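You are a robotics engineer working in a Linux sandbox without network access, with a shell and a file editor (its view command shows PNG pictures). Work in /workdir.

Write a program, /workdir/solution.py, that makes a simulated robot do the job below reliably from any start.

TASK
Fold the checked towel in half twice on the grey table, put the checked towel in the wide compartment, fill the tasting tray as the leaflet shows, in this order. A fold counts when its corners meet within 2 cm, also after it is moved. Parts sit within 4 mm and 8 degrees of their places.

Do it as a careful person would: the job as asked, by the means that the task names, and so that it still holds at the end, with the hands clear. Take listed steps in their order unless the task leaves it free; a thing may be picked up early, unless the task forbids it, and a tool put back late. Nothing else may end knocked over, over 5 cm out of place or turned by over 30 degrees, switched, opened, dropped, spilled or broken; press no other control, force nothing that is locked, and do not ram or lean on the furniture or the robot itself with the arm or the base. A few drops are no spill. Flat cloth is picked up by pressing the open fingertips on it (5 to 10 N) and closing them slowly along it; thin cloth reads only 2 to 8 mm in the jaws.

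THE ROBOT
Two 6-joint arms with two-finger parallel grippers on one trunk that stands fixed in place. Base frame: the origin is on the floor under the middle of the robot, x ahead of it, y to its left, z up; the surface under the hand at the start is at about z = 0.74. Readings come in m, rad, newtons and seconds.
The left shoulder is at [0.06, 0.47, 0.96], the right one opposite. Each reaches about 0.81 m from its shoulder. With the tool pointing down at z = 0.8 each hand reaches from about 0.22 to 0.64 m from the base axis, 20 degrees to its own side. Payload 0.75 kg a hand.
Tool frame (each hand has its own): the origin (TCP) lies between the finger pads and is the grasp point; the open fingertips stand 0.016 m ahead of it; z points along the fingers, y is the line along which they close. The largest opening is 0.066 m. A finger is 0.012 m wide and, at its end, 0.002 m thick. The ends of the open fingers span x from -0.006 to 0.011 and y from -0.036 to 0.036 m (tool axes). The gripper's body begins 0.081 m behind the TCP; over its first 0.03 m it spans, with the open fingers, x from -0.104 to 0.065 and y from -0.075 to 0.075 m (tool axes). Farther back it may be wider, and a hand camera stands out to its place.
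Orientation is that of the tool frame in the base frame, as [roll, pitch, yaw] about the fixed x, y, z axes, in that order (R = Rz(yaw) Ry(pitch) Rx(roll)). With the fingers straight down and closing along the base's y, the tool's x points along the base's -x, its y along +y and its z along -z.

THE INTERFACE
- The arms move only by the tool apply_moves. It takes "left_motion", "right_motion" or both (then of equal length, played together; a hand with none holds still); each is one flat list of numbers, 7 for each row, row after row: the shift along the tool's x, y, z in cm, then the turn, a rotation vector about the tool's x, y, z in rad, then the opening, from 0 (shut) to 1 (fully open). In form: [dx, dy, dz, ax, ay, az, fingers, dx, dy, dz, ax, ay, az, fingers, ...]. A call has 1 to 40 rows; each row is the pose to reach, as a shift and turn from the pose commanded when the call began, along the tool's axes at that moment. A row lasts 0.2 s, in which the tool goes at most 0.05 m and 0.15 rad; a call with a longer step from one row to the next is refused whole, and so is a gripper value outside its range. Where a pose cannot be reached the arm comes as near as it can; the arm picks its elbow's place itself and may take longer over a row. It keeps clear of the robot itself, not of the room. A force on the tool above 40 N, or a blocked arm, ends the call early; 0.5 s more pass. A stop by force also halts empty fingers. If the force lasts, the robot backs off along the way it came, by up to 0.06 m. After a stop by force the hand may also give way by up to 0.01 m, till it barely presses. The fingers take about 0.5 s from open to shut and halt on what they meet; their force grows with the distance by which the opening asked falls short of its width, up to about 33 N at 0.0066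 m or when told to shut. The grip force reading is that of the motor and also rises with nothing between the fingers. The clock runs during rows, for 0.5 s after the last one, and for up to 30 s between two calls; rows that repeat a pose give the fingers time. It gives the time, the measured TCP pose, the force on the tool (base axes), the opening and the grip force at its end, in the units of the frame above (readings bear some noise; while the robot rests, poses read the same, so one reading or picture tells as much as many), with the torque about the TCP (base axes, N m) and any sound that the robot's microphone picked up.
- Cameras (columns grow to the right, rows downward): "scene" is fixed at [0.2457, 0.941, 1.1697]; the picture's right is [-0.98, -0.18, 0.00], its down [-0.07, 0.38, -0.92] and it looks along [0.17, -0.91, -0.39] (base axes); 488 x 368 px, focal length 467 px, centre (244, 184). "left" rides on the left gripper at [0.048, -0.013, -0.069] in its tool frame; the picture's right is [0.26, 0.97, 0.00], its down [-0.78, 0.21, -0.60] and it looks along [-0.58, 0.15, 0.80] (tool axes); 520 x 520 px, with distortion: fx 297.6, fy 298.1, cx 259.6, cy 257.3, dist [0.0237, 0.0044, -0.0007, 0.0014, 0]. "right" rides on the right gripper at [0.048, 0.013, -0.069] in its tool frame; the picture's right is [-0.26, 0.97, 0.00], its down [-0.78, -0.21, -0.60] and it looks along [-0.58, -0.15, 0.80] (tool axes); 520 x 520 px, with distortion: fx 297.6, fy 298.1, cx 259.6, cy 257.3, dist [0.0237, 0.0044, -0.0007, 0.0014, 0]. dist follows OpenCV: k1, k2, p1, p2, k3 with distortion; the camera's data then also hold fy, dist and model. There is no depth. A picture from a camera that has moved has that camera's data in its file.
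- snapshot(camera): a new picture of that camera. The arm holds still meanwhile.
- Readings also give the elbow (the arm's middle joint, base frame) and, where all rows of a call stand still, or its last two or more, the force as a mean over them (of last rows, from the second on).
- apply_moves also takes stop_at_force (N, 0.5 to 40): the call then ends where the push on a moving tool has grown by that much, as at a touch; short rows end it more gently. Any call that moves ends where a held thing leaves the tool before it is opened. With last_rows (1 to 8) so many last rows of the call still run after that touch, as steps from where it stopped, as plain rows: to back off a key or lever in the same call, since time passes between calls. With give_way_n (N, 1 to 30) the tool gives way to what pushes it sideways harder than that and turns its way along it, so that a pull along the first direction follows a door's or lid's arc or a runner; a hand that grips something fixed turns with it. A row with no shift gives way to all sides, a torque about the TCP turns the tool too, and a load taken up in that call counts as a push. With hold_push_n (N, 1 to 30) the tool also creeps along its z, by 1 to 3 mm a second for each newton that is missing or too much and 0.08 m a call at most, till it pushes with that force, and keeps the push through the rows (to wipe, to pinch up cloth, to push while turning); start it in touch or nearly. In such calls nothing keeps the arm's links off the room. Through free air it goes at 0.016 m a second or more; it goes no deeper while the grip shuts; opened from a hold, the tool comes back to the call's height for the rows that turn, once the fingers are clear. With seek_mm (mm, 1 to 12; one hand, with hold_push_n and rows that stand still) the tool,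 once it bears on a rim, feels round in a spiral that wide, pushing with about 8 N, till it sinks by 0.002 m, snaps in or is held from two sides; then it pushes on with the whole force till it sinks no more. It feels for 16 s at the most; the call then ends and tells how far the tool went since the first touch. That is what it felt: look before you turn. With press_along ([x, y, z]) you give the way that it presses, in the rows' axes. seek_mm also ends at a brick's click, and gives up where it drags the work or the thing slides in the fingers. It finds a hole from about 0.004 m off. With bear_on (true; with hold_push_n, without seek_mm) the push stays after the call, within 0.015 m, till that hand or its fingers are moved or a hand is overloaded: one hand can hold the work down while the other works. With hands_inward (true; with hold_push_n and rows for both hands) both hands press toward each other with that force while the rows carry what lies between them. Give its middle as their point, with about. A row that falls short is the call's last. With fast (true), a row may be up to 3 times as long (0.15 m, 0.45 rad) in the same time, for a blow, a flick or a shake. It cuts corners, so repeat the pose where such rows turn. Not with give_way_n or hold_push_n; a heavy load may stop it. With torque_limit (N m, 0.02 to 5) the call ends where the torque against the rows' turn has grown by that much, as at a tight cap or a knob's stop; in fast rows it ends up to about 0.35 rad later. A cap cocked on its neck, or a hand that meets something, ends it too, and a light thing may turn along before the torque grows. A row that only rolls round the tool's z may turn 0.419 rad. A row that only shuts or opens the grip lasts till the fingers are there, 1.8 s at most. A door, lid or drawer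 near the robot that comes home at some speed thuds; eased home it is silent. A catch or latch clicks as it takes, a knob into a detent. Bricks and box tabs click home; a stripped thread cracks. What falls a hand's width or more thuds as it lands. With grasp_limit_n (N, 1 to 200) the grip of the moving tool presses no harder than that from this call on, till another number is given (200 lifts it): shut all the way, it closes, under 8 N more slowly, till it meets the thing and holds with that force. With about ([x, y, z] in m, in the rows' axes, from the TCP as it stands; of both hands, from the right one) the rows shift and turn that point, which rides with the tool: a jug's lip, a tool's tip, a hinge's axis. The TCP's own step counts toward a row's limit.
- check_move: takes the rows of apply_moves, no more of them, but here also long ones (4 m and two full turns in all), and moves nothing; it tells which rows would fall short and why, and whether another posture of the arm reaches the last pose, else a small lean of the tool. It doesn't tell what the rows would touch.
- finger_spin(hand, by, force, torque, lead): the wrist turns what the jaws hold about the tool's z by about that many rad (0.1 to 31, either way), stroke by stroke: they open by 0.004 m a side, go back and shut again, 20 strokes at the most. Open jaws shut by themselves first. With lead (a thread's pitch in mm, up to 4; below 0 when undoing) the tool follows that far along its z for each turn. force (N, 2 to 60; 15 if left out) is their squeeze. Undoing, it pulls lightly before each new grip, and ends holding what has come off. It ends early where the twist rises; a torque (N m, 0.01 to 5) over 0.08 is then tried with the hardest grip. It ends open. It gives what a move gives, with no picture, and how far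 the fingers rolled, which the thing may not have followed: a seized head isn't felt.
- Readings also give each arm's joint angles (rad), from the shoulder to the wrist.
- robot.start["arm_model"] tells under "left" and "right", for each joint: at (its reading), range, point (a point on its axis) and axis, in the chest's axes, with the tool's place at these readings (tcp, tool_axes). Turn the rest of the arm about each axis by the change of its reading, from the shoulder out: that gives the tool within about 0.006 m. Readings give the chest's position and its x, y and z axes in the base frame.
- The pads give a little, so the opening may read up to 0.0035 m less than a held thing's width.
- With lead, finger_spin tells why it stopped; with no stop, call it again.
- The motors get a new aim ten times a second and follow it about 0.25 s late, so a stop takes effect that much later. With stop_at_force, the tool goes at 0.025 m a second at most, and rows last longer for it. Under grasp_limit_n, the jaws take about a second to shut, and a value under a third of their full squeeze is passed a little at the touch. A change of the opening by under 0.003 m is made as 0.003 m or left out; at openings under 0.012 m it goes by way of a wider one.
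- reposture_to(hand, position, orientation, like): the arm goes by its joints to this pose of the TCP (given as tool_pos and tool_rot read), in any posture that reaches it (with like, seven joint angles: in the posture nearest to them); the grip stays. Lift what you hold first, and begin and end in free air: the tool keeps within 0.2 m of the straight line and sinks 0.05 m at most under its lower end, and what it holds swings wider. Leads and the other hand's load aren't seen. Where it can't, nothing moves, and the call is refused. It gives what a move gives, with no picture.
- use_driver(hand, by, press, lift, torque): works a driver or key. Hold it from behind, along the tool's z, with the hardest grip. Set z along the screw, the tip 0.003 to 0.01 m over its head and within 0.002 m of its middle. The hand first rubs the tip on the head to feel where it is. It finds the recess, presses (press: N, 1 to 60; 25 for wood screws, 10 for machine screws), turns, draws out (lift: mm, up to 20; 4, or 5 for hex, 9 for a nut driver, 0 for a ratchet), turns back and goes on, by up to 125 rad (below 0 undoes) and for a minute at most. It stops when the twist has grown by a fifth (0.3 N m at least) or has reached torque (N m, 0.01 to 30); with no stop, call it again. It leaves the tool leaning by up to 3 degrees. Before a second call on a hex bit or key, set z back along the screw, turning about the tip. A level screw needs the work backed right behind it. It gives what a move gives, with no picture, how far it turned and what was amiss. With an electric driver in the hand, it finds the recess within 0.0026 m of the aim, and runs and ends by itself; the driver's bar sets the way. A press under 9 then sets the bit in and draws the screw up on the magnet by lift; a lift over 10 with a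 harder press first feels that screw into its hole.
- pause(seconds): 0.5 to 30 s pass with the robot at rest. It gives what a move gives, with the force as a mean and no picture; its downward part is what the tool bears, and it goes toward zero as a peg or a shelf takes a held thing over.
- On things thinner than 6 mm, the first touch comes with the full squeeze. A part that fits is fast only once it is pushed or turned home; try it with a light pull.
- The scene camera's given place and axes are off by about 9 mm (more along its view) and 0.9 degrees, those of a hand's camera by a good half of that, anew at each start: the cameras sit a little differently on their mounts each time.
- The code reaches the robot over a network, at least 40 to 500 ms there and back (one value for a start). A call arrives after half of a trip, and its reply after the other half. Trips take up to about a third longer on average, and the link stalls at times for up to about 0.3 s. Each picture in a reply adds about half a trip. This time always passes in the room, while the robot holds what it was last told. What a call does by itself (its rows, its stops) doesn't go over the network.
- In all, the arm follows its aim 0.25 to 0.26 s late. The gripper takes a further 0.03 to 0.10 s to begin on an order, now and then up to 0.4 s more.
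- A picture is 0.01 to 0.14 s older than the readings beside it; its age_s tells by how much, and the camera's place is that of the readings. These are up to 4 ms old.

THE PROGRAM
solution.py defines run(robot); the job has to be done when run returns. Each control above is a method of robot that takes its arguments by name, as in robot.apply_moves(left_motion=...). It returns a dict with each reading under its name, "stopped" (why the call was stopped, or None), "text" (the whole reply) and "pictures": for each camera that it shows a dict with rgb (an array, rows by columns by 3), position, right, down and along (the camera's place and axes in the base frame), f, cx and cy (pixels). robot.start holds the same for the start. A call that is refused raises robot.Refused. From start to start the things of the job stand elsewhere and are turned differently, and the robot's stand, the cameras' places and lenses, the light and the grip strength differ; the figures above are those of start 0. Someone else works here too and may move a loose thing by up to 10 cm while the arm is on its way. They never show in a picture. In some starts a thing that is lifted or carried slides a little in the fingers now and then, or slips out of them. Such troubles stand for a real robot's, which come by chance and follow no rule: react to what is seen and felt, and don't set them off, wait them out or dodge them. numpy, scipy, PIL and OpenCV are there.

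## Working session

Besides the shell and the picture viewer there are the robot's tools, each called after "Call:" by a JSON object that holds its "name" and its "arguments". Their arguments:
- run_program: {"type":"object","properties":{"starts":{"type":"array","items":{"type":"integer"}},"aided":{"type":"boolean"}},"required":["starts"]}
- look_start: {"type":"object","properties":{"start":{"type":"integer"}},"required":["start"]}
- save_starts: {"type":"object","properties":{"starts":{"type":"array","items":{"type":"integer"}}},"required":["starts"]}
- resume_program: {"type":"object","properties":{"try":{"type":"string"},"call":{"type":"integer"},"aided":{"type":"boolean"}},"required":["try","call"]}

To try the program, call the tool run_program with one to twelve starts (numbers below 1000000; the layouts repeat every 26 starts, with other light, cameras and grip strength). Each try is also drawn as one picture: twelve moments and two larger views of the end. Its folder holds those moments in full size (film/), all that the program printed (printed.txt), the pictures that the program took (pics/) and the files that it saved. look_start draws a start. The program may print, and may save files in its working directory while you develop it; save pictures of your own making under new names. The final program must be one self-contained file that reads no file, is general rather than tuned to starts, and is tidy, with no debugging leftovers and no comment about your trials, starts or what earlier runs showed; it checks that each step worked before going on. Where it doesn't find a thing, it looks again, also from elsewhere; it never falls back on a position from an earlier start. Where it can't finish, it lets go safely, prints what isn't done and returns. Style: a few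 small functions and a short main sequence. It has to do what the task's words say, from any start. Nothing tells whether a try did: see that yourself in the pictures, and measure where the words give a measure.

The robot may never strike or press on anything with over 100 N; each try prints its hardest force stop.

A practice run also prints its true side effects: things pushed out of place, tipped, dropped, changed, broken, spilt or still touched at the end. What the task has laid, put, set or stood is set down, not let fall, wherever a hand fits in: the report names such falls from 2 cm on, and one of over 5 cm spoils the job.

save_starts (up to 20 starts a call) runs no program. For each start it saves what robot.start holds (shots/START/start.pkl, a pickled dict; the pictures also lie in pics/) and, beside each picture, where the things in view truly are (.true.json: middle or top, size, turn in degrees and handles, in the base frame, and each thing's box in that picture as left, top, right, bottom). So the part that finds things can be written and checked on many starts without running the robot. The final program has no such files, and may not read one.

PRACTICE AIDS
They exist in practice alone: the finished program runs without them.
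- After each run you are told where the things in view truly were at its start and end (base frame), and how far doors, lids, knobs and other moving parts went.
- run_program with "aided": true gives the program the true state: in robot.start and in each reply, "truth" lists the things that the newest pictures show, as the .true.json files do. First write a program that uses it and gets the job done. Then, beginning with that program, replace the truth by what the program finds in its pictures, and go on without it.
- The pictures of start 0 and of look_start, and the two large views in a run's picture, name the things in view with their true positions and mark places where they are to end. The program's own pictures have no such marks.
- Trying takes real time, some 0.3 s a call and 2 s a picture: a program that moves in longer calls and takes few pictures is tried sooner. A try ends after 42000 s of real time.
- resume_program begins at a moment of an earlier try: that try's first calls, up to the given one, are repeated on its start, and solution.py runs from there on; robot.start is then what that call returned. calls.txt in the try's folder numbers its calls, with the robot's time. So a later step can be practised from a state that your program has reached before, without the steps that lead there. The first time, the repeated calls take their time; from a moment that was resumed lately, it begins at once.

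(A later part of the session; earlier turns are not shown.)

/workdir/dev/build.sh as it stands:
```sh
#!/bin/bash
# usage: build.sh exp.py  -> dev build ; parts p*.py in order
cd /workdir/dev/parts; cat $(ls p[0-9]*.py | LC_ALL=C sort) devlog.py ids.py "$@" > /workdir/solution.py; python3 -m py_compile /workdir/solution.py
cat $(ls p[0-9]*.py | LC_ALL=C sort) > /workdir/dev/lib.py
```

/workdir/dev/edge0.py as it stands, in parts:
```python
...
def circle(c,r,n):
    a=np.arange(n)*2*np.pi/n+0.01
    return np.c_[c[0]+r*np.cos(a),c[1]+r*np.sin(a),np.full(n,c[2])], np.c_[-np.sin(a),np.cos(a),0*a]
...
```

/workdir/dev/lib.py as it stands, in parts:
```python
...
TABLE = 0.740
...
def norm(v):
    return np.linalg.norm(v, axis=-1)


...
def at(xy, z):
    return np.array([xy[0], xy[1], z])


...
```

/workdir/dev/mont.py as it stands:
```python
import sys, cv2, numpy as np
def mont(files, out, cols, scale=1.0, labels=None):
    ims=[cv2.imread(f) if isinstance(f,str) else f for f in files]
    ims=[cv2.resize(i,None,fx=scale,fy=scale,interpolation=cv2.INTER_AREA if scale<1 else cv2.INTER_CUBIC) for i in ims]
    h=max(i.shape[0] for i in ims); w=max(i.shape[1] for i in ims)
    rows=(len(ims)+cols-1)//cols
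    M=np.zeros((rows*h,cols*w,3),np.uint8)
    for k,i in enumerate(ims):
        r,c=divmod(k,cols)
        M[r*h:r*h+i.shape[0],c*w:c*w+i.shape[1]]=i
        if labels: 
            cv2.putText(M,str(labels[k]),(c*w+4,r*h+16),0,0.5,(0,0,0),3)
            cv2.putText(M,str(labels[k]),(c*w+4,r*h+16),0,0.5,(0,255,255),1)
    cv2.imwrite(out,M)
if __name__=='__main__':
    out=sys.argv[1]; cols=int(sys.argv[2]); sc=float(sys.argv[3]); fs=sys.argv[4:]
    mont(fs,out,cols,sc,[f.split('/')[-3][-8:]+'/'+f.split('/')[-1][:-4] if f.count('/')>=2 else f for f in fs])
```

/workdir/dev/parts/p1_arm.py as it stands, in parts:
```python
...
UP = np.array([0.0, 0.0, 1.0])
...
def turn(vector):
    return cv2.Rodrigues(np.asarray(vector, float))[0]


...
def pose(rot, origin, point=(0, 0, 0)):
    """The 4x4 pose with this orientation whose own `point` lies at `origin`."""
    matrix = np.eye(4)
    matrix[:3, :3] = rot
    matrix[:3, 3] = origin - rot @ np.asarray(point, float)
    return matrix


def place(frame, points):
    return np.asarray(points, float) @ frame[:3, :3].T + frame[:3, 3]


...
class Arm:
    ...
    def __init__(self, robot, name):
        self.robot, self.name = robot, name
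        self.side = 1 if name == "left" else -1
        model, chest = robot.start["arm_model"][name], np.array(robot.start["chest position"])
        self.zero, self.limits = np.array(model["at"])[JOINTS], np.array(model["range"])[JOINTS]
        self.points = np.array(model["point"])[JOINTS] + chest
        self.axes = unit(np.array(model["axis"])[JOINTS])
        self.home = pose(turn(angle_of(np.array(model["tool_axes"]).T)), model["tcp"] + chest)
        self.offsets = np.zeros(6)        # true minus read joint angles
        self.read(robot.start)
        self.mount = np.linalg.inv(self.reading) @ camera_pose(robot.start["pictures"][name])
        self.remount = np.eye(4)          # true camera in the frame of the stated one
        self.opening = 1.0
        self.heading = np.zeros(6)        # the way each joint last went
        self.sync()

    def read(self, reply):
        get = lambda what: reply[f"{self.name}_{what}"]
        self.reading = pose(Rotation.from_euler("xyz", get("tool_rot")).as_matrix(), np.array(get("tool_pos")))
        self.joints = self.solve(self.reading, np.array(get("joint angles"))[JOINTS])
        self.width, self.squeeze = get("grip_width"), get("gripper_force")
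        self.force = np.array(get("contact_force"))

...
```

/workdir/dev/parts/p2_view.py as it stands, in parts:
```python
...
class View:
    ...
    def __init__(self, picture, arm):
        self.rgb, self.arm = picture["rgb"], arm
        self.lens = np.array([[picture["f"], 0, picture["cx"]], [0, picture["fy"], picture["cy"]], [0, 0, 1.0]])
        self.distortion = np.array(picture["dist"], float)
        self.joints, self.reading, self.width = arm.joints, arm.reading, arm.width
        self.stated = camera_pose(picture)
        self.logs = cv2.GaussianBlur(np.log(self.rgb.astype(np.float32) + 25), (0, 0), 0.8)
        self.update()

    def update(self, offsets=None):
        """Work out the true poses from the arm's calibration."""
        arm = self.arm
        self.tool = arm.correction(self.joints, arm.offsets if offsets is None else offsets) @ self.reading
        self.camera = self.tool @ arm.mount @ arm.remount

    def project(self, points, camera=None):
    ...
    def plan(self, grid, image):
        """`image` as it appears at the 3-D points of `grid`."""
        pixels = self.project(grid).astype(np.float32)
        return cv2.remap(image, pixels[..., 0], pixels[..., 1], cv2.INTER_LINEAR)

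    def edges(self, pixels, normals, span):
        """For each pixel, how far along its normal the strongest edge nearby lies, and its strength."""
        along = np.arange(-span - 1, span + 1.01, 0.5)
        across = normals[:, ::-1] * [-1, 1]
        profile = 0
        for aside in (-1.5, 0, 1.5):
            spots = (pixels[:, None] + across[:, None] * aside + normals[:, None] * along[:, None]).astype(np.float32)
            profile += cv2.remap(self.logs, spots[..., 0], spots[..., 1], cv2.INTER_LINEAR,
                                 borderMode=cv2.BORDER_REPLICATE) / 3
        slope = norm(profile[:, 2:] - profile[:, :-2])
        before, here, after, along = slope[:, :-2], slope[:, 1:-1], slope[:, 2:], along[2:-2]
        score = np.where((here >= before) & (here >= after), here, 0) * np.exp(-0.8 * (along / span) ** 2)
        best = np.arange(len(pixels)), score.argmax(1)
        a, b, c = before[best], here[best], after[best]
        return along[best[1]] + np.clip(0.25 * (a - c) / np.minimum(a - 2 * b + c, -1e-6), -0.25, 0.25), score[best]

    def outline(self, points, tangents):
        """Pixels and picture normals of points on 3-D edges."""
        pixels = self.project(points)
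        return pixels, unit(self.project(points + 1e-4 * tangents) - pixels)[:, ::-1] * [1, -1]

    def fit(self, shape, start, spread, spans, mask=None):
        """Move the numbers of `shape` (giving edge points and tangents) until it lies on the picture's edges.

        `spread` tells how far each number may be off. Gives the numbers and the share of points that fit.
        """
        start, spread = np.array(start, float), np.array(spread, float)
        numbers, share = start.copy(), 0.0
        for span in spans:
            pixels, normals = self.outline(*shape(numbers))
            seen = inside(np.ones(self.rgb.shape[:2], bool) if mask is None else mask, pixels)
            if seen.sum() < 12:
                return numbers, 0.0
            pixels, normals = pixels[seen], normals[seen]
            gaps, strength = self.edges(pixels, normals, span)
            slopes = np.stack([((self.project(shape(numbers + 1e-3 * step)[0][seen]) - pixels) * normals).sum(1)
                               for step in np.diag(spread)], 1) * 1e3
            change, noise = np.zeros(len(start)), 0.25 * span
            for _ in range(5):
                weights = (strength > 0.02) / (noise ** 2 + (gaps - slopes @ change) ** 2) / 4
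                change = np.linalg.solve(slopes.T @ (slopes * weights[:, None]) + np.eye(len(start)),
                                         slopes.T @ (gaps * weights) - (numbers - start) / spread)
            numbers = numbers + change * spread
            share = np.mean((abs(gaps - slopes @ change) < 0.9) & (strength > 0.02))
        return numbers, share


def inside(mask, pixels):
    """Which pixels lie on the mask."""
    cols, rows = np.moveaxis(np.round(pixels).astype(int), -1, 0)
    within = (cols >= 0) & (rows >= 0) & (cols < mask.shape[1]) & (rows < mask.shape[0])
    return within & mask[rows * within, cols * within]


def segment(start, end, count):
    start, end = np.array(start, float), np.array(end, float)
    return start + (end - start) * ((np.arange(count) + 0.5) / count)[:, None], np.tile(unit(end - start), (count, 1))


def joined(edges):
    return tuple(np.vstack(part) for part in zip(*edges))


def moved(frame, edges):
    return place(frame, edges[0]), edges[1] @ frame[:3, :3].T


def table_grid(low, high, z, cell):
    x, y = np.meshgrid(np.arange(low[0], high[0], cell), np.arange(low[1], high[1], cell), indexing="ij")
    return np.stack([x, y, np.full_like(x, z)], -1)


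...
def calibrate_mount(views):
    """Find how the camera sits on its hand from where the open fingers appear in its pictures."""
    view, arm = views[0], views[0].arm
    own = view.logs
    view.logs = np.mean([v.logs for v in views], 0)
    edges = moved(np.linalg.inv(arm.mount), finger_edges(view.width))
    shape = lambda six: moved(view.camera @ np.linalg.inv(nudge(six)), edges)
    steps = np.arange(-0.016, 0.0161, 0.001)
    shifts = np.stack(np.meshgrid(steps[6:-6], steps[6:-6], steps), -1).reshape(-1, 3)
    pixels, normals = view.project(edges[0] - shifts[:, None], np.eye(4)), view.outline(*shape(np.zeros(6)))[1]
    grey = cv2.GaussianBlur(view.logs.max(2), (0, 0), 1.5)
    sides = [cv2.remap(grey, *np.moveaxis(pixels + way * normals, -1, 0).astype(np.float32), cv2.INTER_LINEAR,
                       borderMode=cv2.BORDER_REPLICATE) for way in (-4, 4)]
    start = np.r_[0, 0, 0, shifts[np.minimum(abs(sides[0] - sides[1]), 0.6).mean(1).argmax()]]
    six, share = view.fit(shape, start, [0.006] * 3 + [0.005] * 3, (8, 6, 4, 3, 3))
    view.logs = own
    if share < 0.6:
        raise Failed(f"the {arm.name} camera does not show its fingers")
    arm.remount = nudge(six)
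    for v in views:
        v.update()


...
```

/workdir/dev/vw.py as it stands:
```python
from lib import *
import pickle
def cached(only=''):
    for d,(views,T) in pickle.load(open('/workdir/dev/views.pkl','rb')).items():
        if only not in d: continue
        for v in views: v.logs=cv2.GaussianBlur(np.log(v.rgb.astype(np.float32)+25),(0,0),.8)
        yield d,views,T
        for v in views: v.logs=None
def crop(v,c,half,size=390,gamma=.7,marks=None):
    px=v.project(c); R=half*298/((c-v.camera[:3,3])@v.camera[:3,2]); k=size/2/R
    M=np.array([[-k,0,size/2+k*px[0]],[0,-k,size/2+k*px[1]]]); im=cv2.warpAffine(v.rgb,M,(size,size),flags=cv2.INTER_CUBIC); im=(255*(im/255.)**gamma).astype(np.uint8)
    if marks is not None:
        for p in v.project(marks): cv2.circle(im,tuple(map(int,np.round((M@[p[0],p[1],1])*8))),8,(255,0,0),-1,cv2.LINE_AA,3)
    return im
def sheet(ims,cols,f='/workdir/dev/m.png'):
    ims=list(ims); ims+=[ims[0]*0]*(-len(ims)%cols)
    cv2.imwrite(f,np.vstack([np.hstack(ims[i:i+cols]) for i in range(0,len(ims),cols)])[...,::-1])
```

View /workdir/dev/m.png

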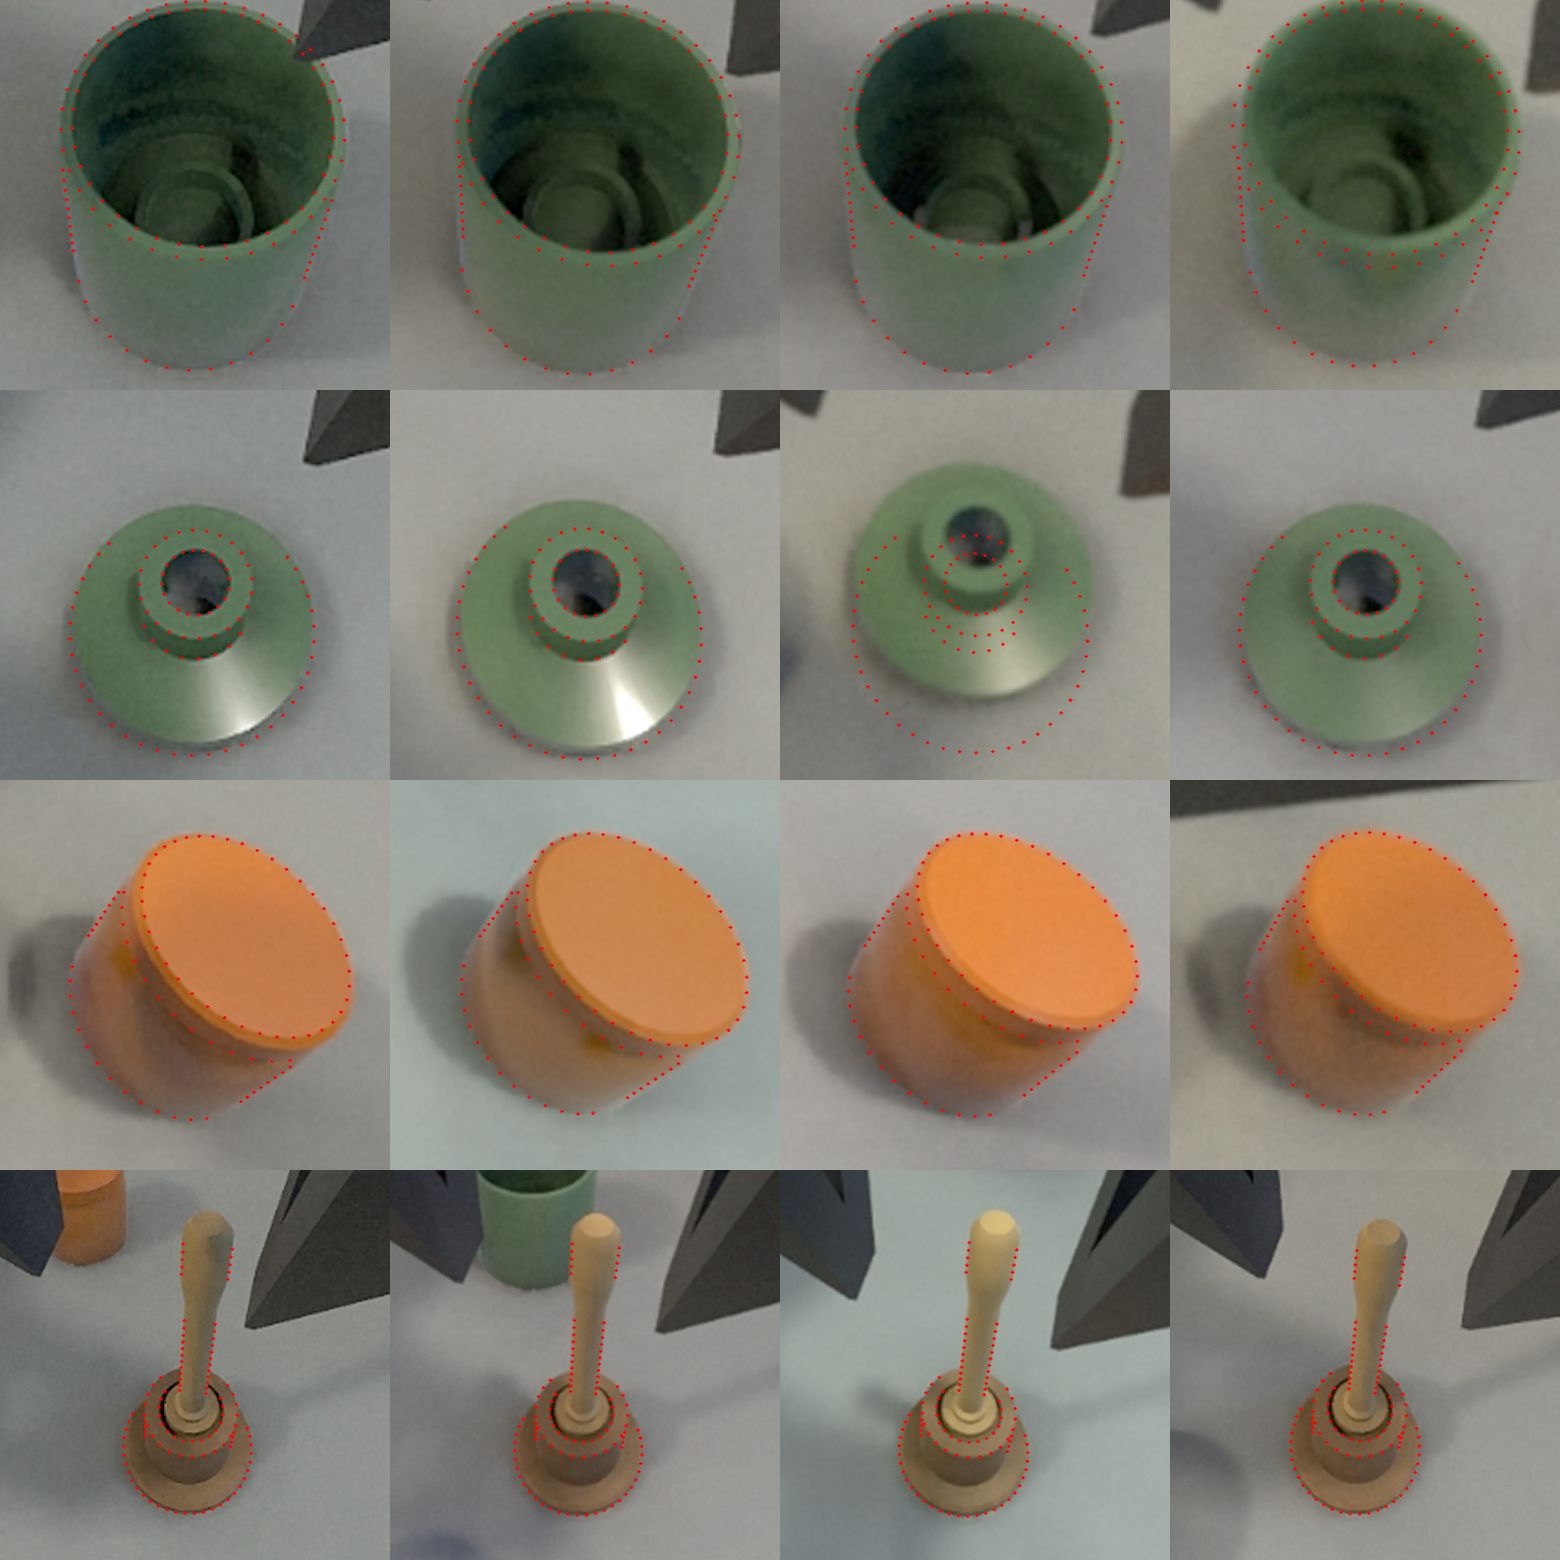

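```bash
cd /workdir/dev; cat > col1.py <<'E'
from vw import *
from collections import defaultdict
B={'honey pot':(.029,.0,.06),'pot lid':(.022,.008,.014),'pale honey jar':(.021,0,.05),'amber honey jar':(.021,0,.05),'dark honey jar':(.021,0,.05),'dipper stand':(.016,0,.028),'honey dipper':(.004,.04,.115)}
S=defaultdict(list); rng=np.random.default_rng(0)
F=np.array([[1,-1,0],[.5,.5,-1],[1/3,1/3,1/3]]).T
for d,views,T in cached():
    for v in views:
        if v.arm.name!='left': continue
        clear=v.clear(); g=table_grid((.27,.24),(.8,.55),TABLE,.01).reshape(-1,3); px=v.project(g); ok=inside(clear,px)&((g-v.camera[:3,3])@v.camera[:3,2]>.03)
        if ok.sum()<200: continue
        get=lambda px: v.logs[tuple(np.round(px).astype(int).T[::-1])]
        tab=get(px[ok]); ref=np.median(tab,0); S['table'].append((tab[rng.integers(0,len(tab),60)]-ref)@F)
        for n,(r,z0,z1) in B.items():
            if n not in T: continue
            a=rng.random(60)*6.28; p=at(T[n],TABLE)+np.c_[.8*r*np.cos(a),.8*r*np.sin(a),z0+(z1-z0)*rng.random(60)]; px=v.project(p)
            if inside(clear,px).all() and .05<(p[0]-v.camera[:3,3])@v.camera[:3,2] and norm(p[0]-v.camera[:3,3])<.45: S[n].append((get(px)-ref)@F)
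im=np.full((700,1400,3),255,np.uint8); C=dict(zip(['table']+list(B),[(128,128,128),(0,160,0),(0,200,200),(200,200,0),(255,120,0),(120,0,0),(0,0,255),(255,0,255)]))
for n,s in S.items():
    m=np.array([np.median(x,0) for x in s]); a=np.vstack(s)
    print(n,len(s),'median',np.median(m,0).round(2),'sd of view medians',m.std(0).round(2),'pix p10/p90',np.percentile(a,10,0).round(2),np.percentile(a,90,0).round(2))
    for p in a[::4]:
        cv2.circle(im,(int(250+p[0]*450),int(550-p[1]*450)),1,C[n],-1); cv2.circle(im,(int(950+p[0]*450),int(250-p[2]*300)),1,C[n],-1)
cv2.imwrite('m.png',im[...,::-1])
E
python3 col1.py
```

```text
table 142 median [-0. -0. -0.] sd of view medians [0.01 0.01 0.03] pix p10/p90 [-0.04 -0.04 -0.4 ] [0.02 0.11 0.1 ]
pale honey jar 32 median [ 0.13  0.56 -0.07] sd of view medians [0.02 0.08 0.22] pix p10/p90 [ 0.08  0.35 -0.39] [0.18 0.65 0.31]
pot lid 50 median [-0.19  0.12 -0.41] sd of view medians [0.02 0.02 0.06] pix p10/p90 [-0.23  0.04 -0.67] [-0.09  0.16 -0.14]
amber honey jar 24 median [ 0.38  0.52 -0.36] sd of view medians [0.08 0.15 0.23] pix p10/p90 [ 0.23  0.24 -0.6 ] [0.57 0.87 0.25]
dipper stand 36 median [ 0.24  0.4  -0.69] sd of view medians [0.02 0.04 0.14] pix p10/p90 [ 0.17  0.27 -0.84] [ 0.27  0.48 -0.27]
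honey dipper 28 median [ 0.19  0.4  -0.29] sd of view medians [0.04 0.08 0.07] pix p10/p90 [ 0.1   0.19 -0.4 ] [ 0.24  0.49 -0.12]
dark honey jar 22 median [ 0.25  0.2  -0.58] sd of view medians [0.09 0.09 0.15] pix p10/p90 [ 0.08  0.03 -0.81] [ 0.41  0.4  -0.1 ]
honey pot 18 median [-0.19  0.08 -0.64] sd of view medians [0.02 0.05 0.16] pix p10/p90 [-0.26 -0.01 -1.14] [-0.1   0.14 -0.37]
```

View /workdir/dev/m.png

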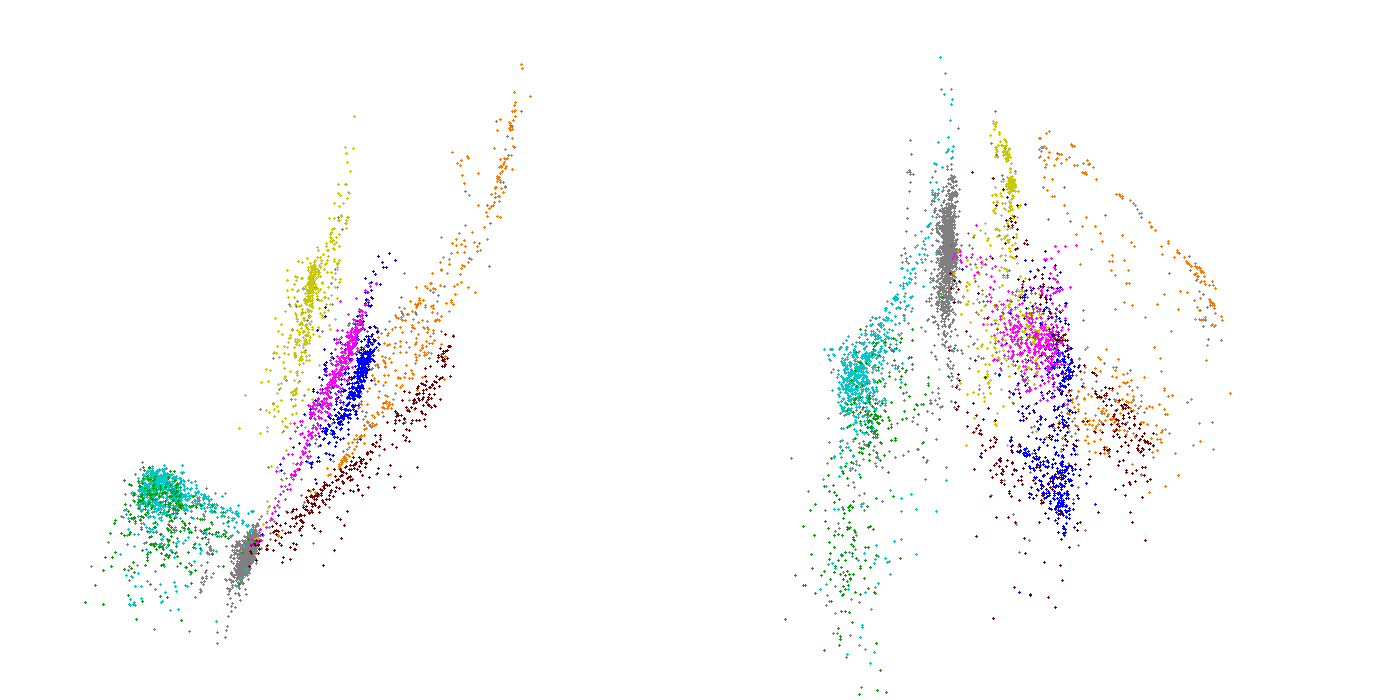

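```bash
cd /workdir/dev; cat > col2.py <<'E'
from vw import *
F=np.array([[1,-1,0],[.5,.5,-1],[1/3,1/3,1/3]]).T
for d,views,T in cached('020'):
  for side in (1,-1):
    o=[]
    for v in views:
        if v.arm.side!=side: continue
        g=table_grid((.27,.24),(.8,.55),TABLE,.01).reshape(-1,3) if side>0 else table_grid((.27,-.2),(.8,.5),TABLE,.01).reshape(-1,3)
        px=v.project(g); ok=inside(v.clear(),px)&((g-v.camera[:3,3])@v.camera[:3,2]>.03)
        if ok.sum()<100: continue
        o.append(np.median(v.logs[tuple(np.round(px[ok]).astype(int).T[::-1])]@F,0))
    print(d,side,' '.join('%+.2f,%+.2f,%.1f'%tuple(x) for x in o))
E
python3 col2.py; cat ba_tray.py | head -60
```

```text
020_start0 1 -0.07,+0.02,5.0 -0.07,+0.02,5.0 -0.07,+0.01,4.9 -0.07,+0.01,4.7 -0.07,+0.01,5.0 -0.07,+0.03,4.8
020_start0 -1 +0.02,+0.02,5.0 +0.02,+0.00,5.0 +0.01,+0.02,5.1 +0.01,+0.01,5.1 -0.00,+0.01,5.1 -0.00,-0.01,5.0 -0.00,+0.01,5.1
020_start1 1 -0.02,+0.03,4.8 -0.02,+0.03,4.9 -0.03,+0.01,4.7 -0.02,+0.02,4.8 -0.03,+0.02,4.7
020_start1 -1 -0.01,+0.01,5.0 -0.02,-0.00,5.2 -0.00,+0.02,5.1 -0.01,+0.02,5.1 -0.01,+0.02,5.1 -0.01,+0.01,5.1 -0.02,+0.03,5.1
020_start10 1 +0.08,+0.14,4.8 +0.08,+0.14,4.9 +0.08,+0.13,4.8 +0.08,+0.13,4.9 +0.08,+0.15,4.8
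020_start10 -1 +0.01,+0.05,5.0 -0.00,+0.04,5.0 +0.02,+0.07,5.0 -0.00,+0.05,5.0 +0.01,+0.05,5.1 +0.01,+0.04,5.0 -0.01,+0.05,5.0
020_start11 1 -0.03,-0.04,5.0 -0.03,-0.04,5.0 -0.04,-0.06,4.9 -0.04,-0.05,5.1 -0.03,-0.05,5.0
020_start11 -1 -0.00,-0.03,5.1 -0.01,-0.04,5.1 -0.01,-0.04,5.1 -0.01,-0.05,5.1 -0.02,-0.05,5.2 -0.01,-0.05,5.1 -0.03,-0.05,5.1
020_start12 1 -0.01,+0.05,5.0 -0.01,+0.05,5.1 -0.02,+0.00,4.9 -0.01,+0.04,5.1 -0.01,+0.04,4.9
020_start12 -1 +0.04,+0.11,5.0 +0.04,+0.10,5.0 +0.03,+0.10,5.0 +0.02,+0.09,5.1 +0.01,+0.09,5.1 +0.03,+0.08,5.1 +0.01,+0.09,5.0
020_start16 1 +0.00,+0.06,5.0 -0.00,+0.06,5.1 -0.01,+0.03,4.8 -0.00,+0.05,5.1 -0.02,+0.04,4.7
020_start16 -1 +0.01,+0.03,5.0 -0.00,+0.01,5.0 +0.01,+0.04,5.1 -0.00,+0.04,5.0 -0.01,+0.04,5.1 +0.00,+0.02,5.0 -0.01,+0.04,5.1
020_start3 1 -0.02,+0.03,4.9 -0.03,+0.04,4.9 -0.03,+0.03,4.8 -0.03,+0.03,4.8 -0.03,+0.03,4.9 -0.03,+0.03,4.9
020_start3 -1 -0.02,+0.03,5.0 -0.02,+0.02,5.1 -0.00,+0.04,5.1 -0.01,+0.04,5.1 -0.01,+0.04,5.0 -0.02,+0.02,5.0 -0.02,+0.03,5.0
020_start4 1 +0.02,+0.12,4.9 +0.02,+0.11,4.9 +0.02,+0.10,5.0 +0.02,+0.10,4.8
020_start4 -1 +0.06,+0.15,5.2 +0.06,+0.13,5.1 +0.06,+0.15,5.1 +0.05,+0.13,5.1 +0.05,+0.13,5.0 +0.06,+0.14,5.0 +0.04,+0.13,5.0
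020_start7 1 +0.01,+0.04,4.9 +0.01,+0.04,4.9 +0.01,+0.03,4.9 +0.01,+0.02,4.9 +0.01,+0.02,5.1 +0.01,+0.04,5.1
020_start7 -1 +0.06,+0.06,5.0 +0.05,+0.05,4.9 +0.05,+0.04,5.1 +0.04,+0.03,5.1 +0.03,+0.02,5.0 +0.04,+0.01,5.1 +0.03,+0.02,5.0
020_start8 1 +0.01,+0.07,4.9 +0.01,+0.07,5.0 +0.00,+0.06,4.9 -0.00,+0.05,4.9 +0.01,+0.06,4.9 +0.01,+0.07,4.9
020_start8 -1 +0.02,+0.05,4.9 +0.02,+0.04,5.0 +0.02,+0.07,5.0 +0.02,+0.08,5.0 +0.02,+0.07,5.0 +0.00,+0.05,5.0 +0.02,+0.08,5.0
020_start9 1 -0.02,+0.06,5.0 -0.02,+0.06,5.0 -0.03,+0.04,5.1 -0.02,+0.05,5.1 -0.02,+0.05,5.1
020_start9 -1 +0.01,+0.05,5.0 -0.00,+0.04,5.0 +0.02,+0.06,5.1 +0.01,+0.06,5.1 +0.00,+0.06,5.0 +0.01,+0.05,5.1 +0.00,+0.06,5.0
from edge0 import *
from mont import mont
names='zb xh0 r0 xh1 r1 xh2 xh3 yh xl1 xl2 xl3 lw ll yb'.split()
g0=np.array([.766,.105,.0305,.040,.0232,-.026,-.092,.102,.0070,-.059,-.125,.0075,.037,.056])
def model(g,tx=.41,ty=-.355,extra=True):
    G=dict(zip(names,g)); z=G['zb']; y=ty+G['yh']
    L=[circle((tx+G['xh0'],y,z),G['r0'],40)]+[circle((tx+G[k],y,z),G['r1'],32) for k in('xh1','xh2','xh3')]
    for k in ('xl1','xl2','xl3'): L+=box(tx+G[k]-G['lw'],tx+G[k]+G['lw'],y-G['ll'],y+G['ll'],z,3,10)
    L+=box(tx-.145,tx+.145,ty+G['yb'],ty+.148,z,30,10)
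    if extra:
        L+=[seg((tx+.145,ty-.148,.77),(tx+.145,ty+.05,.77),15),seg((tx-.145,ty-.148,.77),(tx+.145,ty-.148,.77),15)]
    return cat(L)
def coarse(c,P,Tn,L,mask):
    gx=cv2.Sobel(L,cv2.CV_32F,1,0); gy=cv2.Sobel(L,cv2.CV_32F,0,1)
    uv,n=normals(c,P,Tn)
    best=[]
    J=[cv2.GaussianBlur(np.where(mask,0,a.sum(2)).astype(np.float32),(0,0),1.5) for a in (gx*gx,gx*gy,gy*gy)]
    ok=(uv.min(1)>0)&(uv.max(1)<519); P=P[ok]; n=n[ok]
    sh=np.stack(np.meshgrid(np.arange(-40,41,2),np.arange(-40,41,2)),-1).reshape(-1,2)
    for dz in (-.012,-.006,0,.006,.012):
      for a in (-.04,-.02,0,.02,.04):
        cen=P.mean(0); Q=(P-cen)@rotv([0,0,a]).T+cen+[0,0,dz]
        u=np.clip((c.proj(Q)[None]+sh[:,None]).round().astype(int),0,519)
        v=n[:,0]**2*J[0][u[...,1],u[...,0]]+2*n[:,0]*n[:,1]*J[1][u[...,1],u[...,0]]+n[:,1]**2*J[2][u[...,1],u[...,0]]
        sc=np.minimum(np.sqrt(np.maximum(v,0)),.6).mean(1); k=sc.argmax(); best.append((sc[k],c.proj(Q)+sh[k]))
    tgt=max(best,key=lambda b:b[0])[1]
    f=lambda x:np.r_[(c.proj(P,rotv(x[:3])@c.R,c.t+x[3:])-tgt).ravel(),x[:3]/.03*5,x[3:]/.01*5]
    return least_squares(f,np.zeros(6)).x
if __name__=='__main__':
  C=[];X=[];LL=[]
  mask=fingermask('right')
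  for d in ['004_start0','004_start2','004_start4']:
    for p in pics(d,'right'):
        c=Cam(p); L=prep(c.rgb); C.append(c); LL.append(L); X.append(coarse(c,*model(g0,extra=False),L,mask))
  X=np.array(X); g=g0.copy()
  for it,rng in enumerate([8,6,4,3,3,2.5,2.5]):
    P,Tn=model(g); obs=[]
    for c,L,x in zip(C,LL,X):
        uv,n=normals(c,P,Tn,rotv(x[:3])@c.R,c.t+x[3:]); d,ok,_=search(L,uv,n,rng,mask)
        obs.append((uv+n*d[:,None],n,ok))
    def res(i,x,P):
        c=C[i];u,n,ok=obs[i]; return ((c.proj(P[ok],rotv(x[:3])@c.R,c.t+x[3:])-u[ok])*n[ok]).sum(1)
    for sub in range(4):
        P=model(g)[0]; Pg=[model(g+1e-5*e)[0] for e in np.eye(len(g))]
        H=np.eye(len(g))*1e2;b=np.zeros(len(g));st=[];rr=[]
        for i,x in enumerate(X):
            r=res(i,x,P); w=1/(1+(r/(0.2*rng))**2); rr.append(np.median(abs(r)))
            A=np.array([(res(i,x+1e-6*e,P)-r)/1e-6 for e in np.eye(6)]).T; B=np.array([(res(i,x,Q)-r)/1e-5 for Q in Pg]).T
            AA=A.T@(A*w[:,None]);AB=A.T@(B*w[:,None]);Ar=A.T@(r*w); iA=np.linalg.inv(AA)
            H+=B.T@(B*w[:,None])-AB.T@iA@AB; b+=B.T@(r*w)-AB.T@iA@Ar; st.append((iA,AB,Ar))
        dg=-np.linalg.solve(H,b)*(it>=2); g+=dg
        for i,(iA,AB,Ar) in enumerate(st): X[i]-=iA@(Ar+AB@dg)
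    print(it,np.round(np.median(rr),2),np.round(np.max(rr),2))
  print(dict(zip(names,g.round(4).tolist())))
  pickle.dump((g,X),open('ba_tray.pkl','wb'))
  np.set_printoptions(precision=1,suppress=True,linewidth=200)
  for i,(c,x) in enumerate(zip(C,X)):
    p=c.pic; Rt=rotv(x[:3])@p['R']; tcp=c.t+x[3:]-rotv(x[:3])@(c.t-p['p'])
    print(i%18,'%.2f'%rr[i],'rot base',np.degrees(x[:3]),'rot tool',np.degrees(p['R'].T@x[:3]),'cam mm',x[3:]*1000,'tcp mm',(tcp-p['p'])*1000,'q',np.degrees(p['q'][[0,1,3,4,5,6]]).round())
```

```bash
cd /workdir/dev; python3 - <<'E'
p='parts/p2_view.py'; s=open(p).read()
s=s.replace('''        self.logs = cv2.GaussianBlur(np.log(self.rgb.astype(np.float32) + 25), (0, 0), 0.8)
        self.update()
''','''        self.logs = cv2.GaussianBlur(np.log(self.rgb.astype(np.float32) + 25), (0, 0), 0.8)
        self.tones = self.logs - 0.7 * self.logs.mean(2, keepdims=True)      # here shadows count for little
        self.update()
''')
s=s.replace("profile += cv2.remap(self.logs, spots","profile += cv2.remap(self.tones, spots")
s=s.replace('''    def fit(self, shape, start, spread, spans, mask=None):''','''    def sweep(self, edges, shifts, mask, blur):
        """How well 3-D edges lie on the picture's edges when they are moved by each of these shifts."""
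        tones = cv2.GaussianBlur(self.tones, (0, 0), blur) * mask[..., None]
        mask = cv2.erode(mask.astype(np.uint8), np.ones((3, 3)))[..., None]
        grid, normals = edges[0] + shifts[:, None], self.outline(*edges)[1]
        slopes = sum(self.plan(grid, mask * cv2.Sobel(tones, -1, 1 - k, k)) * normals[:, k, None] for k in (0, 1))
        return np.sqrt(np.minimum(norm(slopes) * blur / 0.6, 1)).mean(1)

    def fit(self, shape, start, spread, spans, mask=None):''')
s=s.replace("(strength > 0.02)","(strength > 0.012)")
s=s.replace('''    own = view.logs
    view.logs = np.mean([v.logs for v in views], 0)
''','''    own = view.tones
    view.tones = np.mean([v.logs for v in views], 0)
''').replace("grey = cv2.GaussianBlur(view.logs.max(2), (0, 0), 1.5)","grey = cv2.GaussianBlur(view.tones.max(2), (0, 0), 1.5)").replace("    view.logs = own\n","    view.tones = own\n")
open(p,'w').write(s)
p='parts/p1_arm.py'; s=open(p).read()
s=s.replace('''        self.opening = 1.0
''','''        self.grey = 0j                    # the tint that grey has in its camera
        self.opening = 1.0
''')
open(p,'w').write(s)
E
cat > parts/p6_parts.py <<'E'


# ---------------------------------------------------------------- finding the parts

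FULL, FRONT, BACK = (0, np.pi), (0, 1.2), (np.pi, 1.7)      # middle and half width of an arc, seen from the camera


class Part:
    """A round thing, made of upright cylinders (radius, from, to) and showing arcs (radius, height, which)."""

    def __init__(self, name, colour, cylinders, arcs, grip=None, sides=None):
        self.name, self.colour, self.cylinders, self.arcs = name, colour, np.array(cylinders), arcs
        self.sides = cylinders if sides is None else sides
        self.grip = grip          # height and width at which the fingers take it

    def edges(self, frame, eye):
        """Its edges as they appear from `eye`, with its foot at `frame`."""
        x, y, _ = place(np.linalg.inv(frame), eye)
        facing, edges = np.arctan2(y, x), []
        for radius, z, (middle, half) in self.arcs:
            edges.append(circle([0, 0, z], radius, facing + middle, half))
        for radius, low, high in self.sides:
            for angle in facing + np.arccos(min(radius / np.hypot(x, y), 0.9)) * np.array([-1, 1]):
                side = radius * np.cos(angle), radius * np.sin(angle)
                edges.append(segment(at(side, low + 0.003), at(side, high - 0.003), int((high - low) / 0.004)))
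        return moved(frame, joined(edges))

    def cover(self, view, frame):
        """Mask of the pixels that it hides."""
        mask = np.zeros(view.rgb.shape[:2], np.uint8)
        for radius, low, high in self.cylinders:
            points = place(frame, np.vstack([circle([0, 0, z], radius + 0.002)[0] for z in (low - 0.002, high + 0.002)]))
            if np.all((points - view.camera[:3, 3]) @ view.camera[:3, 2] > 0.01):
                cv2.fillConvexPoly(mask, cv2.convexHull(view.project(points).astype(np.int32)), 1)
        return mask > 0


def circle(centre, radius, middle=0.0, half=np.pi):
    count = int(half * (4 + 300 * radius))
    angles = middle + half * ((np.arange(count) + 0.5) * 2 / count - 1)
    cos, sin = np.cos(angles), np.sin(angles)
    return centre + radius * np.c_[cos, sin, 0 * cos], np.c_[-sin, cos, 0 * cos]


def jar(name, colour):
    return Part(name, colour, [(0.0218, 0, 0.05)], [(0.0209, 0.0503, FULL), (0.0212, 0.001, FRONT)], (0.037, 0.044),
                sides=[(0.0218, 0, 0.038)])


# colours: hue in degrees, its spread, least and greatest strength
GREEN, WOOD = (150, 28, 0.11, 9), (62, 8, 0.24, 0.62)
POT = Part("pot", GREEN, [(0.0287, 0, 0.06)], [(0.0261, 0.06, FULL), (0.0285, 0.06, BACK), (0.0285, 0.001, FRONT)],
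           (0.044, 0.058))
LID = Part("lid", GREEN, [(0.029, 0.005, 0.008), (0.02, 0.008, 0.014), (0.013, 0.014, 0.026)],
           [(0.029, 0.007, (0, 2.4)), (0.013, 0.0255, FULL), (0.0076, 0.0255, FULL), (0.013, 0.0175, FRONT)],
           (0.03, 0.026), sides=[])
DIPPER = Part("dipper", WOOD, [(0.0105, 0, 0.03), (0.0043, 0.03, 0.088), (0.0058, 0.092, 0.115)],
              [(0.0045, 0.1145, BACK)], (0.06, 0.009), sides=[(0.0043, 0.033, 0.085), (0.0058, 0.093, 0.114)])
STAND = Part("dipper's stand", WOOD, [(0.024, 0, 0.005), (0.016, 0.005, 0.03), (0.005, 0.04, 0.12)],
             [(0.024, 0.0038, (0, 2.0)), (0.016, 0.0305, (0, 2.4))], sides=[(0.0043, 0.039, 0.091), (0.0058, 0.099, 0.12)])
JARS = [jar("pale jar", (77, 8, 0.3, 9)), jar("amber jar", (53, 9, 0.48, 9)), jar("dark jar", (38, 13, 0.11, 0.58))]


def tint(logs):
    """Red against green and yellow against blue, as complex numbers."""
    return logs @ np.array([1 + 0.5j, -1 + 0.5j, -1j], np.complex64)


def balance_white(arm, views):
    grid = table_grid((0.3, -0.2), (0.75, 0.5), TABLE, 0.01)
    arm.grey = complex(*np.median(np.vstack([
        tint(view.plan(grid, view.logs))[inside(view.clear(), view.project(grid))].view(np.float32).reshape(-1, 2)
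        for view in views if view.arm is arm]), 0))


def coloured(view, colour):
    """How well each pixel matches a colour, from 0 to 1."""
    hue, spread, least, most = colour
    tints = (tint(view.logs) - view.arm.grey) * np.exp(-1j * np.radians(hue))
    ramp = lambda ratio: np.clip(3 * ratio - 2, 0, 1)
    return (ramp(abs(tints) / least) * ramp(most / (abs(tints) + 1e-3))
            / (1 + (np.angle(tints, deg=True) / spread) ** 4)).astype(np.float32)


def locate(views, part, low, high, others):
    """Where in this stretch of the table the pictures show the part standing, and how surely (from 0 to 1)."""
    cell, total, weight = 0.003, 0, 0
    for view in views:
        clear = view.clear(3)
        for other, frame in others.items():
            clear &= ~other.cover(view, frame)
        image = np.dstack([coloured(view, part.colour) * clear, clear]).astype(np.float32)
        for radius, foot, top in part.cylinders:
            gaps = norm(table_grid((-0.048, -0.048), (0.049, 0.049), 0, cell)) - radius
            disc, ring = gaps < -0.001, (gaps > 0.002) & (gaps < 0.01)
            for z in TABLE + np.linspace(foot, top, 2 + int((top - foot) / 0.02)):
                grid = table_grid(low, high, z, cell)
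                layer = view.plan(grid, image) * ((grid - view.camera[:3, 3]) @ view.camera[:3, 2] > 0.03)[..., None]
                within, around = (cv2.filter2D(layer, -1, kernel / kernel.sum()) for kernel in (disc, ring))
                total, weight = total + within[..., 0] - 0.6 * around[..., 0], weight + within[..., 1]
    score = total / (weight + 0.1 * weight.max() + 1e-6)
    return pose(np.eye(3), at(grid.reshape(-1, 3)[score.argmax()], TABLE)), score.max()


def fit_part(view, part, frame, reach, lean=0.0, rise=0.002, mask=None):
    """The part's pose from its edges, within `reach` and `rise` of `frame`; and the share of them that fit."""
    mask, eye = view.clear(3) if mask is None else mask, view.camera[:3, 3]
    cell = norm(frame[:3, 3] - eye) / 150
    steps = lambda span: cell * np.arange(-int(span / cell), int(span / cell) + 1)
    shifts = np.stack(np.meshgrid(steps(reach), steps(reach), steps(2 * rise)), -1).reshape(-1, 3)
    start = shifts[view.sweep(part.edges(frame, eye), shifts, mask, 1.5).argmax()]
    pivot = [0, 0, part.cylinders[-1, 2] / 2]
    posed = lambda five: pose(turn([*five[3:], 0]) @ frame[:3, :3], place(frame, pivot) + five[:3], pivot)
    five, share = view.fit(lambda five: part.edges(posed(five), eye), np.r_[start, 0, 0],
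                           [0.003, 0.003, rise] + [lean + 1e-4] * 2, (6, 4, 3, 2), mask)
    return posed(five), share
E
./build.sh cloth5.py exp16.py
python3 - <<'E'
s=open('/workdir/dev/vw.py').read()
s=s.replace("for v in views: v.logs=cv2.GaussianBlur(np.log(v.rgb.astype(np.float32)+25),(0,0),.8)","""for v in views: v.logs=cv2.GaussianBlur(np.log(v.rgb.astype(np.float32)+25),(0,0),.8); v.tones=v.logs-.7*v.logs.mean(2,keepdims=True)
        for a in {v.arm for v in views}: balance_white(a,views[:12])""").replace("v.logs=None","v.logs=v.tones=None")
open('/workdir/dev/vw.py','w').write(s)
E
cat > loc0.py <<'E'
from vw import *
import time
P={'honey pot':POT,'pot lid':LID,'pale honey jar':JARS[0],'amber honey jar':JARS[1],'dark honey jar':JARS[2],'dipper stand':STAND}
ims=[]
for d,views,T in cached('010'):
    if len(views)<20: continue
    L=[v for v in views[14:] if v.arm.name=='left']; found={}; t=time.time(); o=[]
    for n,p in P.items():
        f,q=locate(L[:3],p,(.22,.1),(.85,.6),found if p is LID else {}); found[p]=f; o.append((p.name,np.round(1000*(f[:2,3]-T[n][:2])).astype(int).tolist(),round(float(q),2)))
    print(d,round(time.time()-t,1),o)
    for n,p in P.items():
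        o=[]
        for v in L:
            f=found[p]; e=p.edges(f,v.camera[:3,3])[0]
            if inside(v.clear(3),v.project(e)).mean()>.8 and (f[:3,3]-v.camera[:3,3])@v.camera[:3,2]>0 and norm(f[:3,3]-v.camera[:3,3])<.36:
                g,sh=fit_part(v,p,f,.012); o.append('%+.1f,%+.1f,%+.1f(%.2f)'%(*(1000*(g[:3,3]-at(T[n],TABLE))),sh))
                if sh<.8: ims.append(crop(v,g[:3,3]+.025*UP,.05,260,marks=p.edges(g,v.camera[:3,3])[0]))
        print('   ',p.name,*o)
if ims: sheet(ims[:24],6)
E
python3 loc0.py
```

```text
010_start0 1.6 [('pot', [-259, 146], 0.54), ('lid', [268, -139], 0.44), ('pale jar', [5, 1], 0.74), ('amber jar', [2, -1], 0.59), ('dark jar', [10, 1], 0.61), ("dipper's stand", [7, -5], 0.58)]
    pot -254.6,+140.7,-3.4(0.26) -270.8,+157.5,-5.0(0.22) -259.2,+144.8,-3.2(0.22)
    lid +279.4,-151.3,+3.5(0.23)
    pale jar +4.1,+0.2,+4.7(0.85) +5.0,-0.6,-1.8(0.54) +5.5,+0.9,-0.0(0.77)
    amber jar +3.9,-2.3,+1.4(0.76) +4.6,-1.6,+0.2(0.69) +6.2,-0.8,-1.6(0.73)
    dark jar +7.5,-2.3,+0.1(0.79) +10.3,-0.6,-3.4(0.69) +8.2,-3.3,-0.3(0.71)
    dipper's stand +5.1,-4.1,-2.2(0.79) +4.8,-3.5,+1.1(0.92)
010_start1 1.5 [('pot', [-160, -148], 0.48), ('lid', [206, 156], 0.43), ('pale jar', [4, 0], 0.72), ('amber jar', [7, -3], 0.6), ('dark jar', [2, 1], 0.69), ("dipper's stand", [5, -3], 0.55)]
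    pot -158.2,-148.0,-3.3(0.52) -158.4,-151.4,-2.4(0.23)
    lid +203.0,+163.2,-1.8(0.46)
    pale jar +2.8,+0.7,+2.2(0.84) +3.0,+0.6,+0.0(0.69) +2.7,+0.7,+1.6(0.77)
    amber jar
    dark jar +1.9,+2.3,+0.9(0.84) +4.3,-1.6,-3.1(0.63) +2.2,+2.5,+2.3(0.87)
    dipper's stand +1.4,-1.9,+2.3(0.95) -1.5,-1.2,+2.3(0.96)
010_start10 1.2 [('pot', [-107, -74], 0.58), ('lid', [99, 85], 0.46), ('pale jar', [0, -2], 0.72), ('amber jar', [0, -2], 0.74), ('dark jar', [0, 0], 0.61), ("dipper's stand", [5, -3], 0.56)]
    pot -100.8,-77.8,-3.3(0.44) -106.9,-76.0,-2.8(0.25) -108.2,-75.3,-4.0(0.19)
    lid +105.2,+73.4,-3.6(0.49) +106.0,+74.6,-2.8(0.56) +105.9,+73.6,+0.3(0.55) +109.7,+94.4,+4.5(0.33)
    pale jar -1.9,-0.6,+0.3(0.68) -0.6,-1.2,-0.2(0.69) -1.7,-0.9,+1.9(0.73) -0.6,-0.4,-2.0(0.65)
    amber jar -1.4,-0.6,+4.1(0.60)
    dark jar +0.2,-1.5,-0.7(0.63)
    dipper's stand -0.8,-0.1,+2.0(0.97)
010_start4 1.1 [('pot', [9, 1], 0.57), ('lid', [5, 16], 0.53), ('pale jar', [8, 0], 0.75), ('amber jar', [5, 1], 0.69), ('dark jar', [7, 8], 0.63), ("dipper's stand", [10, -10], 0.57)]
    pot +7.2,+0.7,-4.0(0.69) +9.0,-1.6,-1.2(0.59) +9.1,-0.9,-0.7(0.53) +11.3,-1.7,+2.2(0.49) +16.3,-0.3,-2.6(0.62)
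    lid +7.5,+2.5,-2.6(0.46) +5.0,+5.0,+2.5(0.43) +8.1,+2.4,+1.6(0.29)
    pale jar +5.8,+0.4,-1.1(0.58) +7.6,-0.2,+3.3(0.82) +7.3,+0.6,+0.3(0.52) +12.2,-0.5,-4.1(0.60)
    amber jar +3.6,-1.1,-1.9(0.68) +6.4,-0.1,-0.9(0.61)
    dark jar +5.9,+3.0,-1.5(0.69) +6.5,+3.0,+1.0(0.87)
    dipper's stand -1.3,-1.6,-3.3(0.28)
010_start7 1.4 [('pot', [1, -1], 0.57), ('lid', [-1, -16], 0.53), ('pale jar', [1, 0], 0.6), ('amber jar', [0, -1], 0.66), ('dark jar', [1, 1], 0.67), ("dipper's stand", [1, 1], 0.61)]
    pot +2.2,-1.1,-4.2(0.67)
    lid +1.2,-0.8,+0.3(0.68) +1.4,-6.4,-1.9(0.44) +0.4,-1.9,+1.0(0.66)
    pale jar +1.0,-0.9,+0.9(0.84)
    amber jar +1.3,-0.6,-2.2(0.66) +2.9,-1.3,-2.8(0.74)
    dark jar +1.4,-0.3,-3.3(0.76) +2.1,-0.3,-2.9(0.84) +1.7,-0.2,-2.8(0.76) +1.4,-0.5,-2.8(0.79)
    dipper's stand +0.7,-0.1,-1.4(0.84)
010_start8 1.3 [('pot', [3, 0], 0.58), ('lid', [17, 1], 0.47), ('pale jar', [1, 0], 0.73), ('amber jar', [0, 1], 0.72), ('dark jar', [1, 7], 0.6), ("dipper's stand", [4, -2], 0.63)]
    pot +2.2,-1.3,-1.2(0.76)
    lid +1.1,-0.8,+3.3(0.52) +1.7,+2.8,-4.8(0.51) +1.3,-1.4,-1.9(0.70) +6.2,+3.6,-4.2(0.33)
    pale jar -0.1,-0.3,+2.0(0.81) +1.2,-1.5,-0.9(0.73) -0.0,-0.2,+2.1(0.81)
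    amber jar +0.2,-0.3,-0.0(0.79) +0.9,-0.9,-1.3(0.69)
    dark jar -0.3,-0.8,-0.4(0.89)
    dipper's stand +0.2,-0.6,+1.7(0.90) +2.1,-1.0,-2.2(0.94)
```

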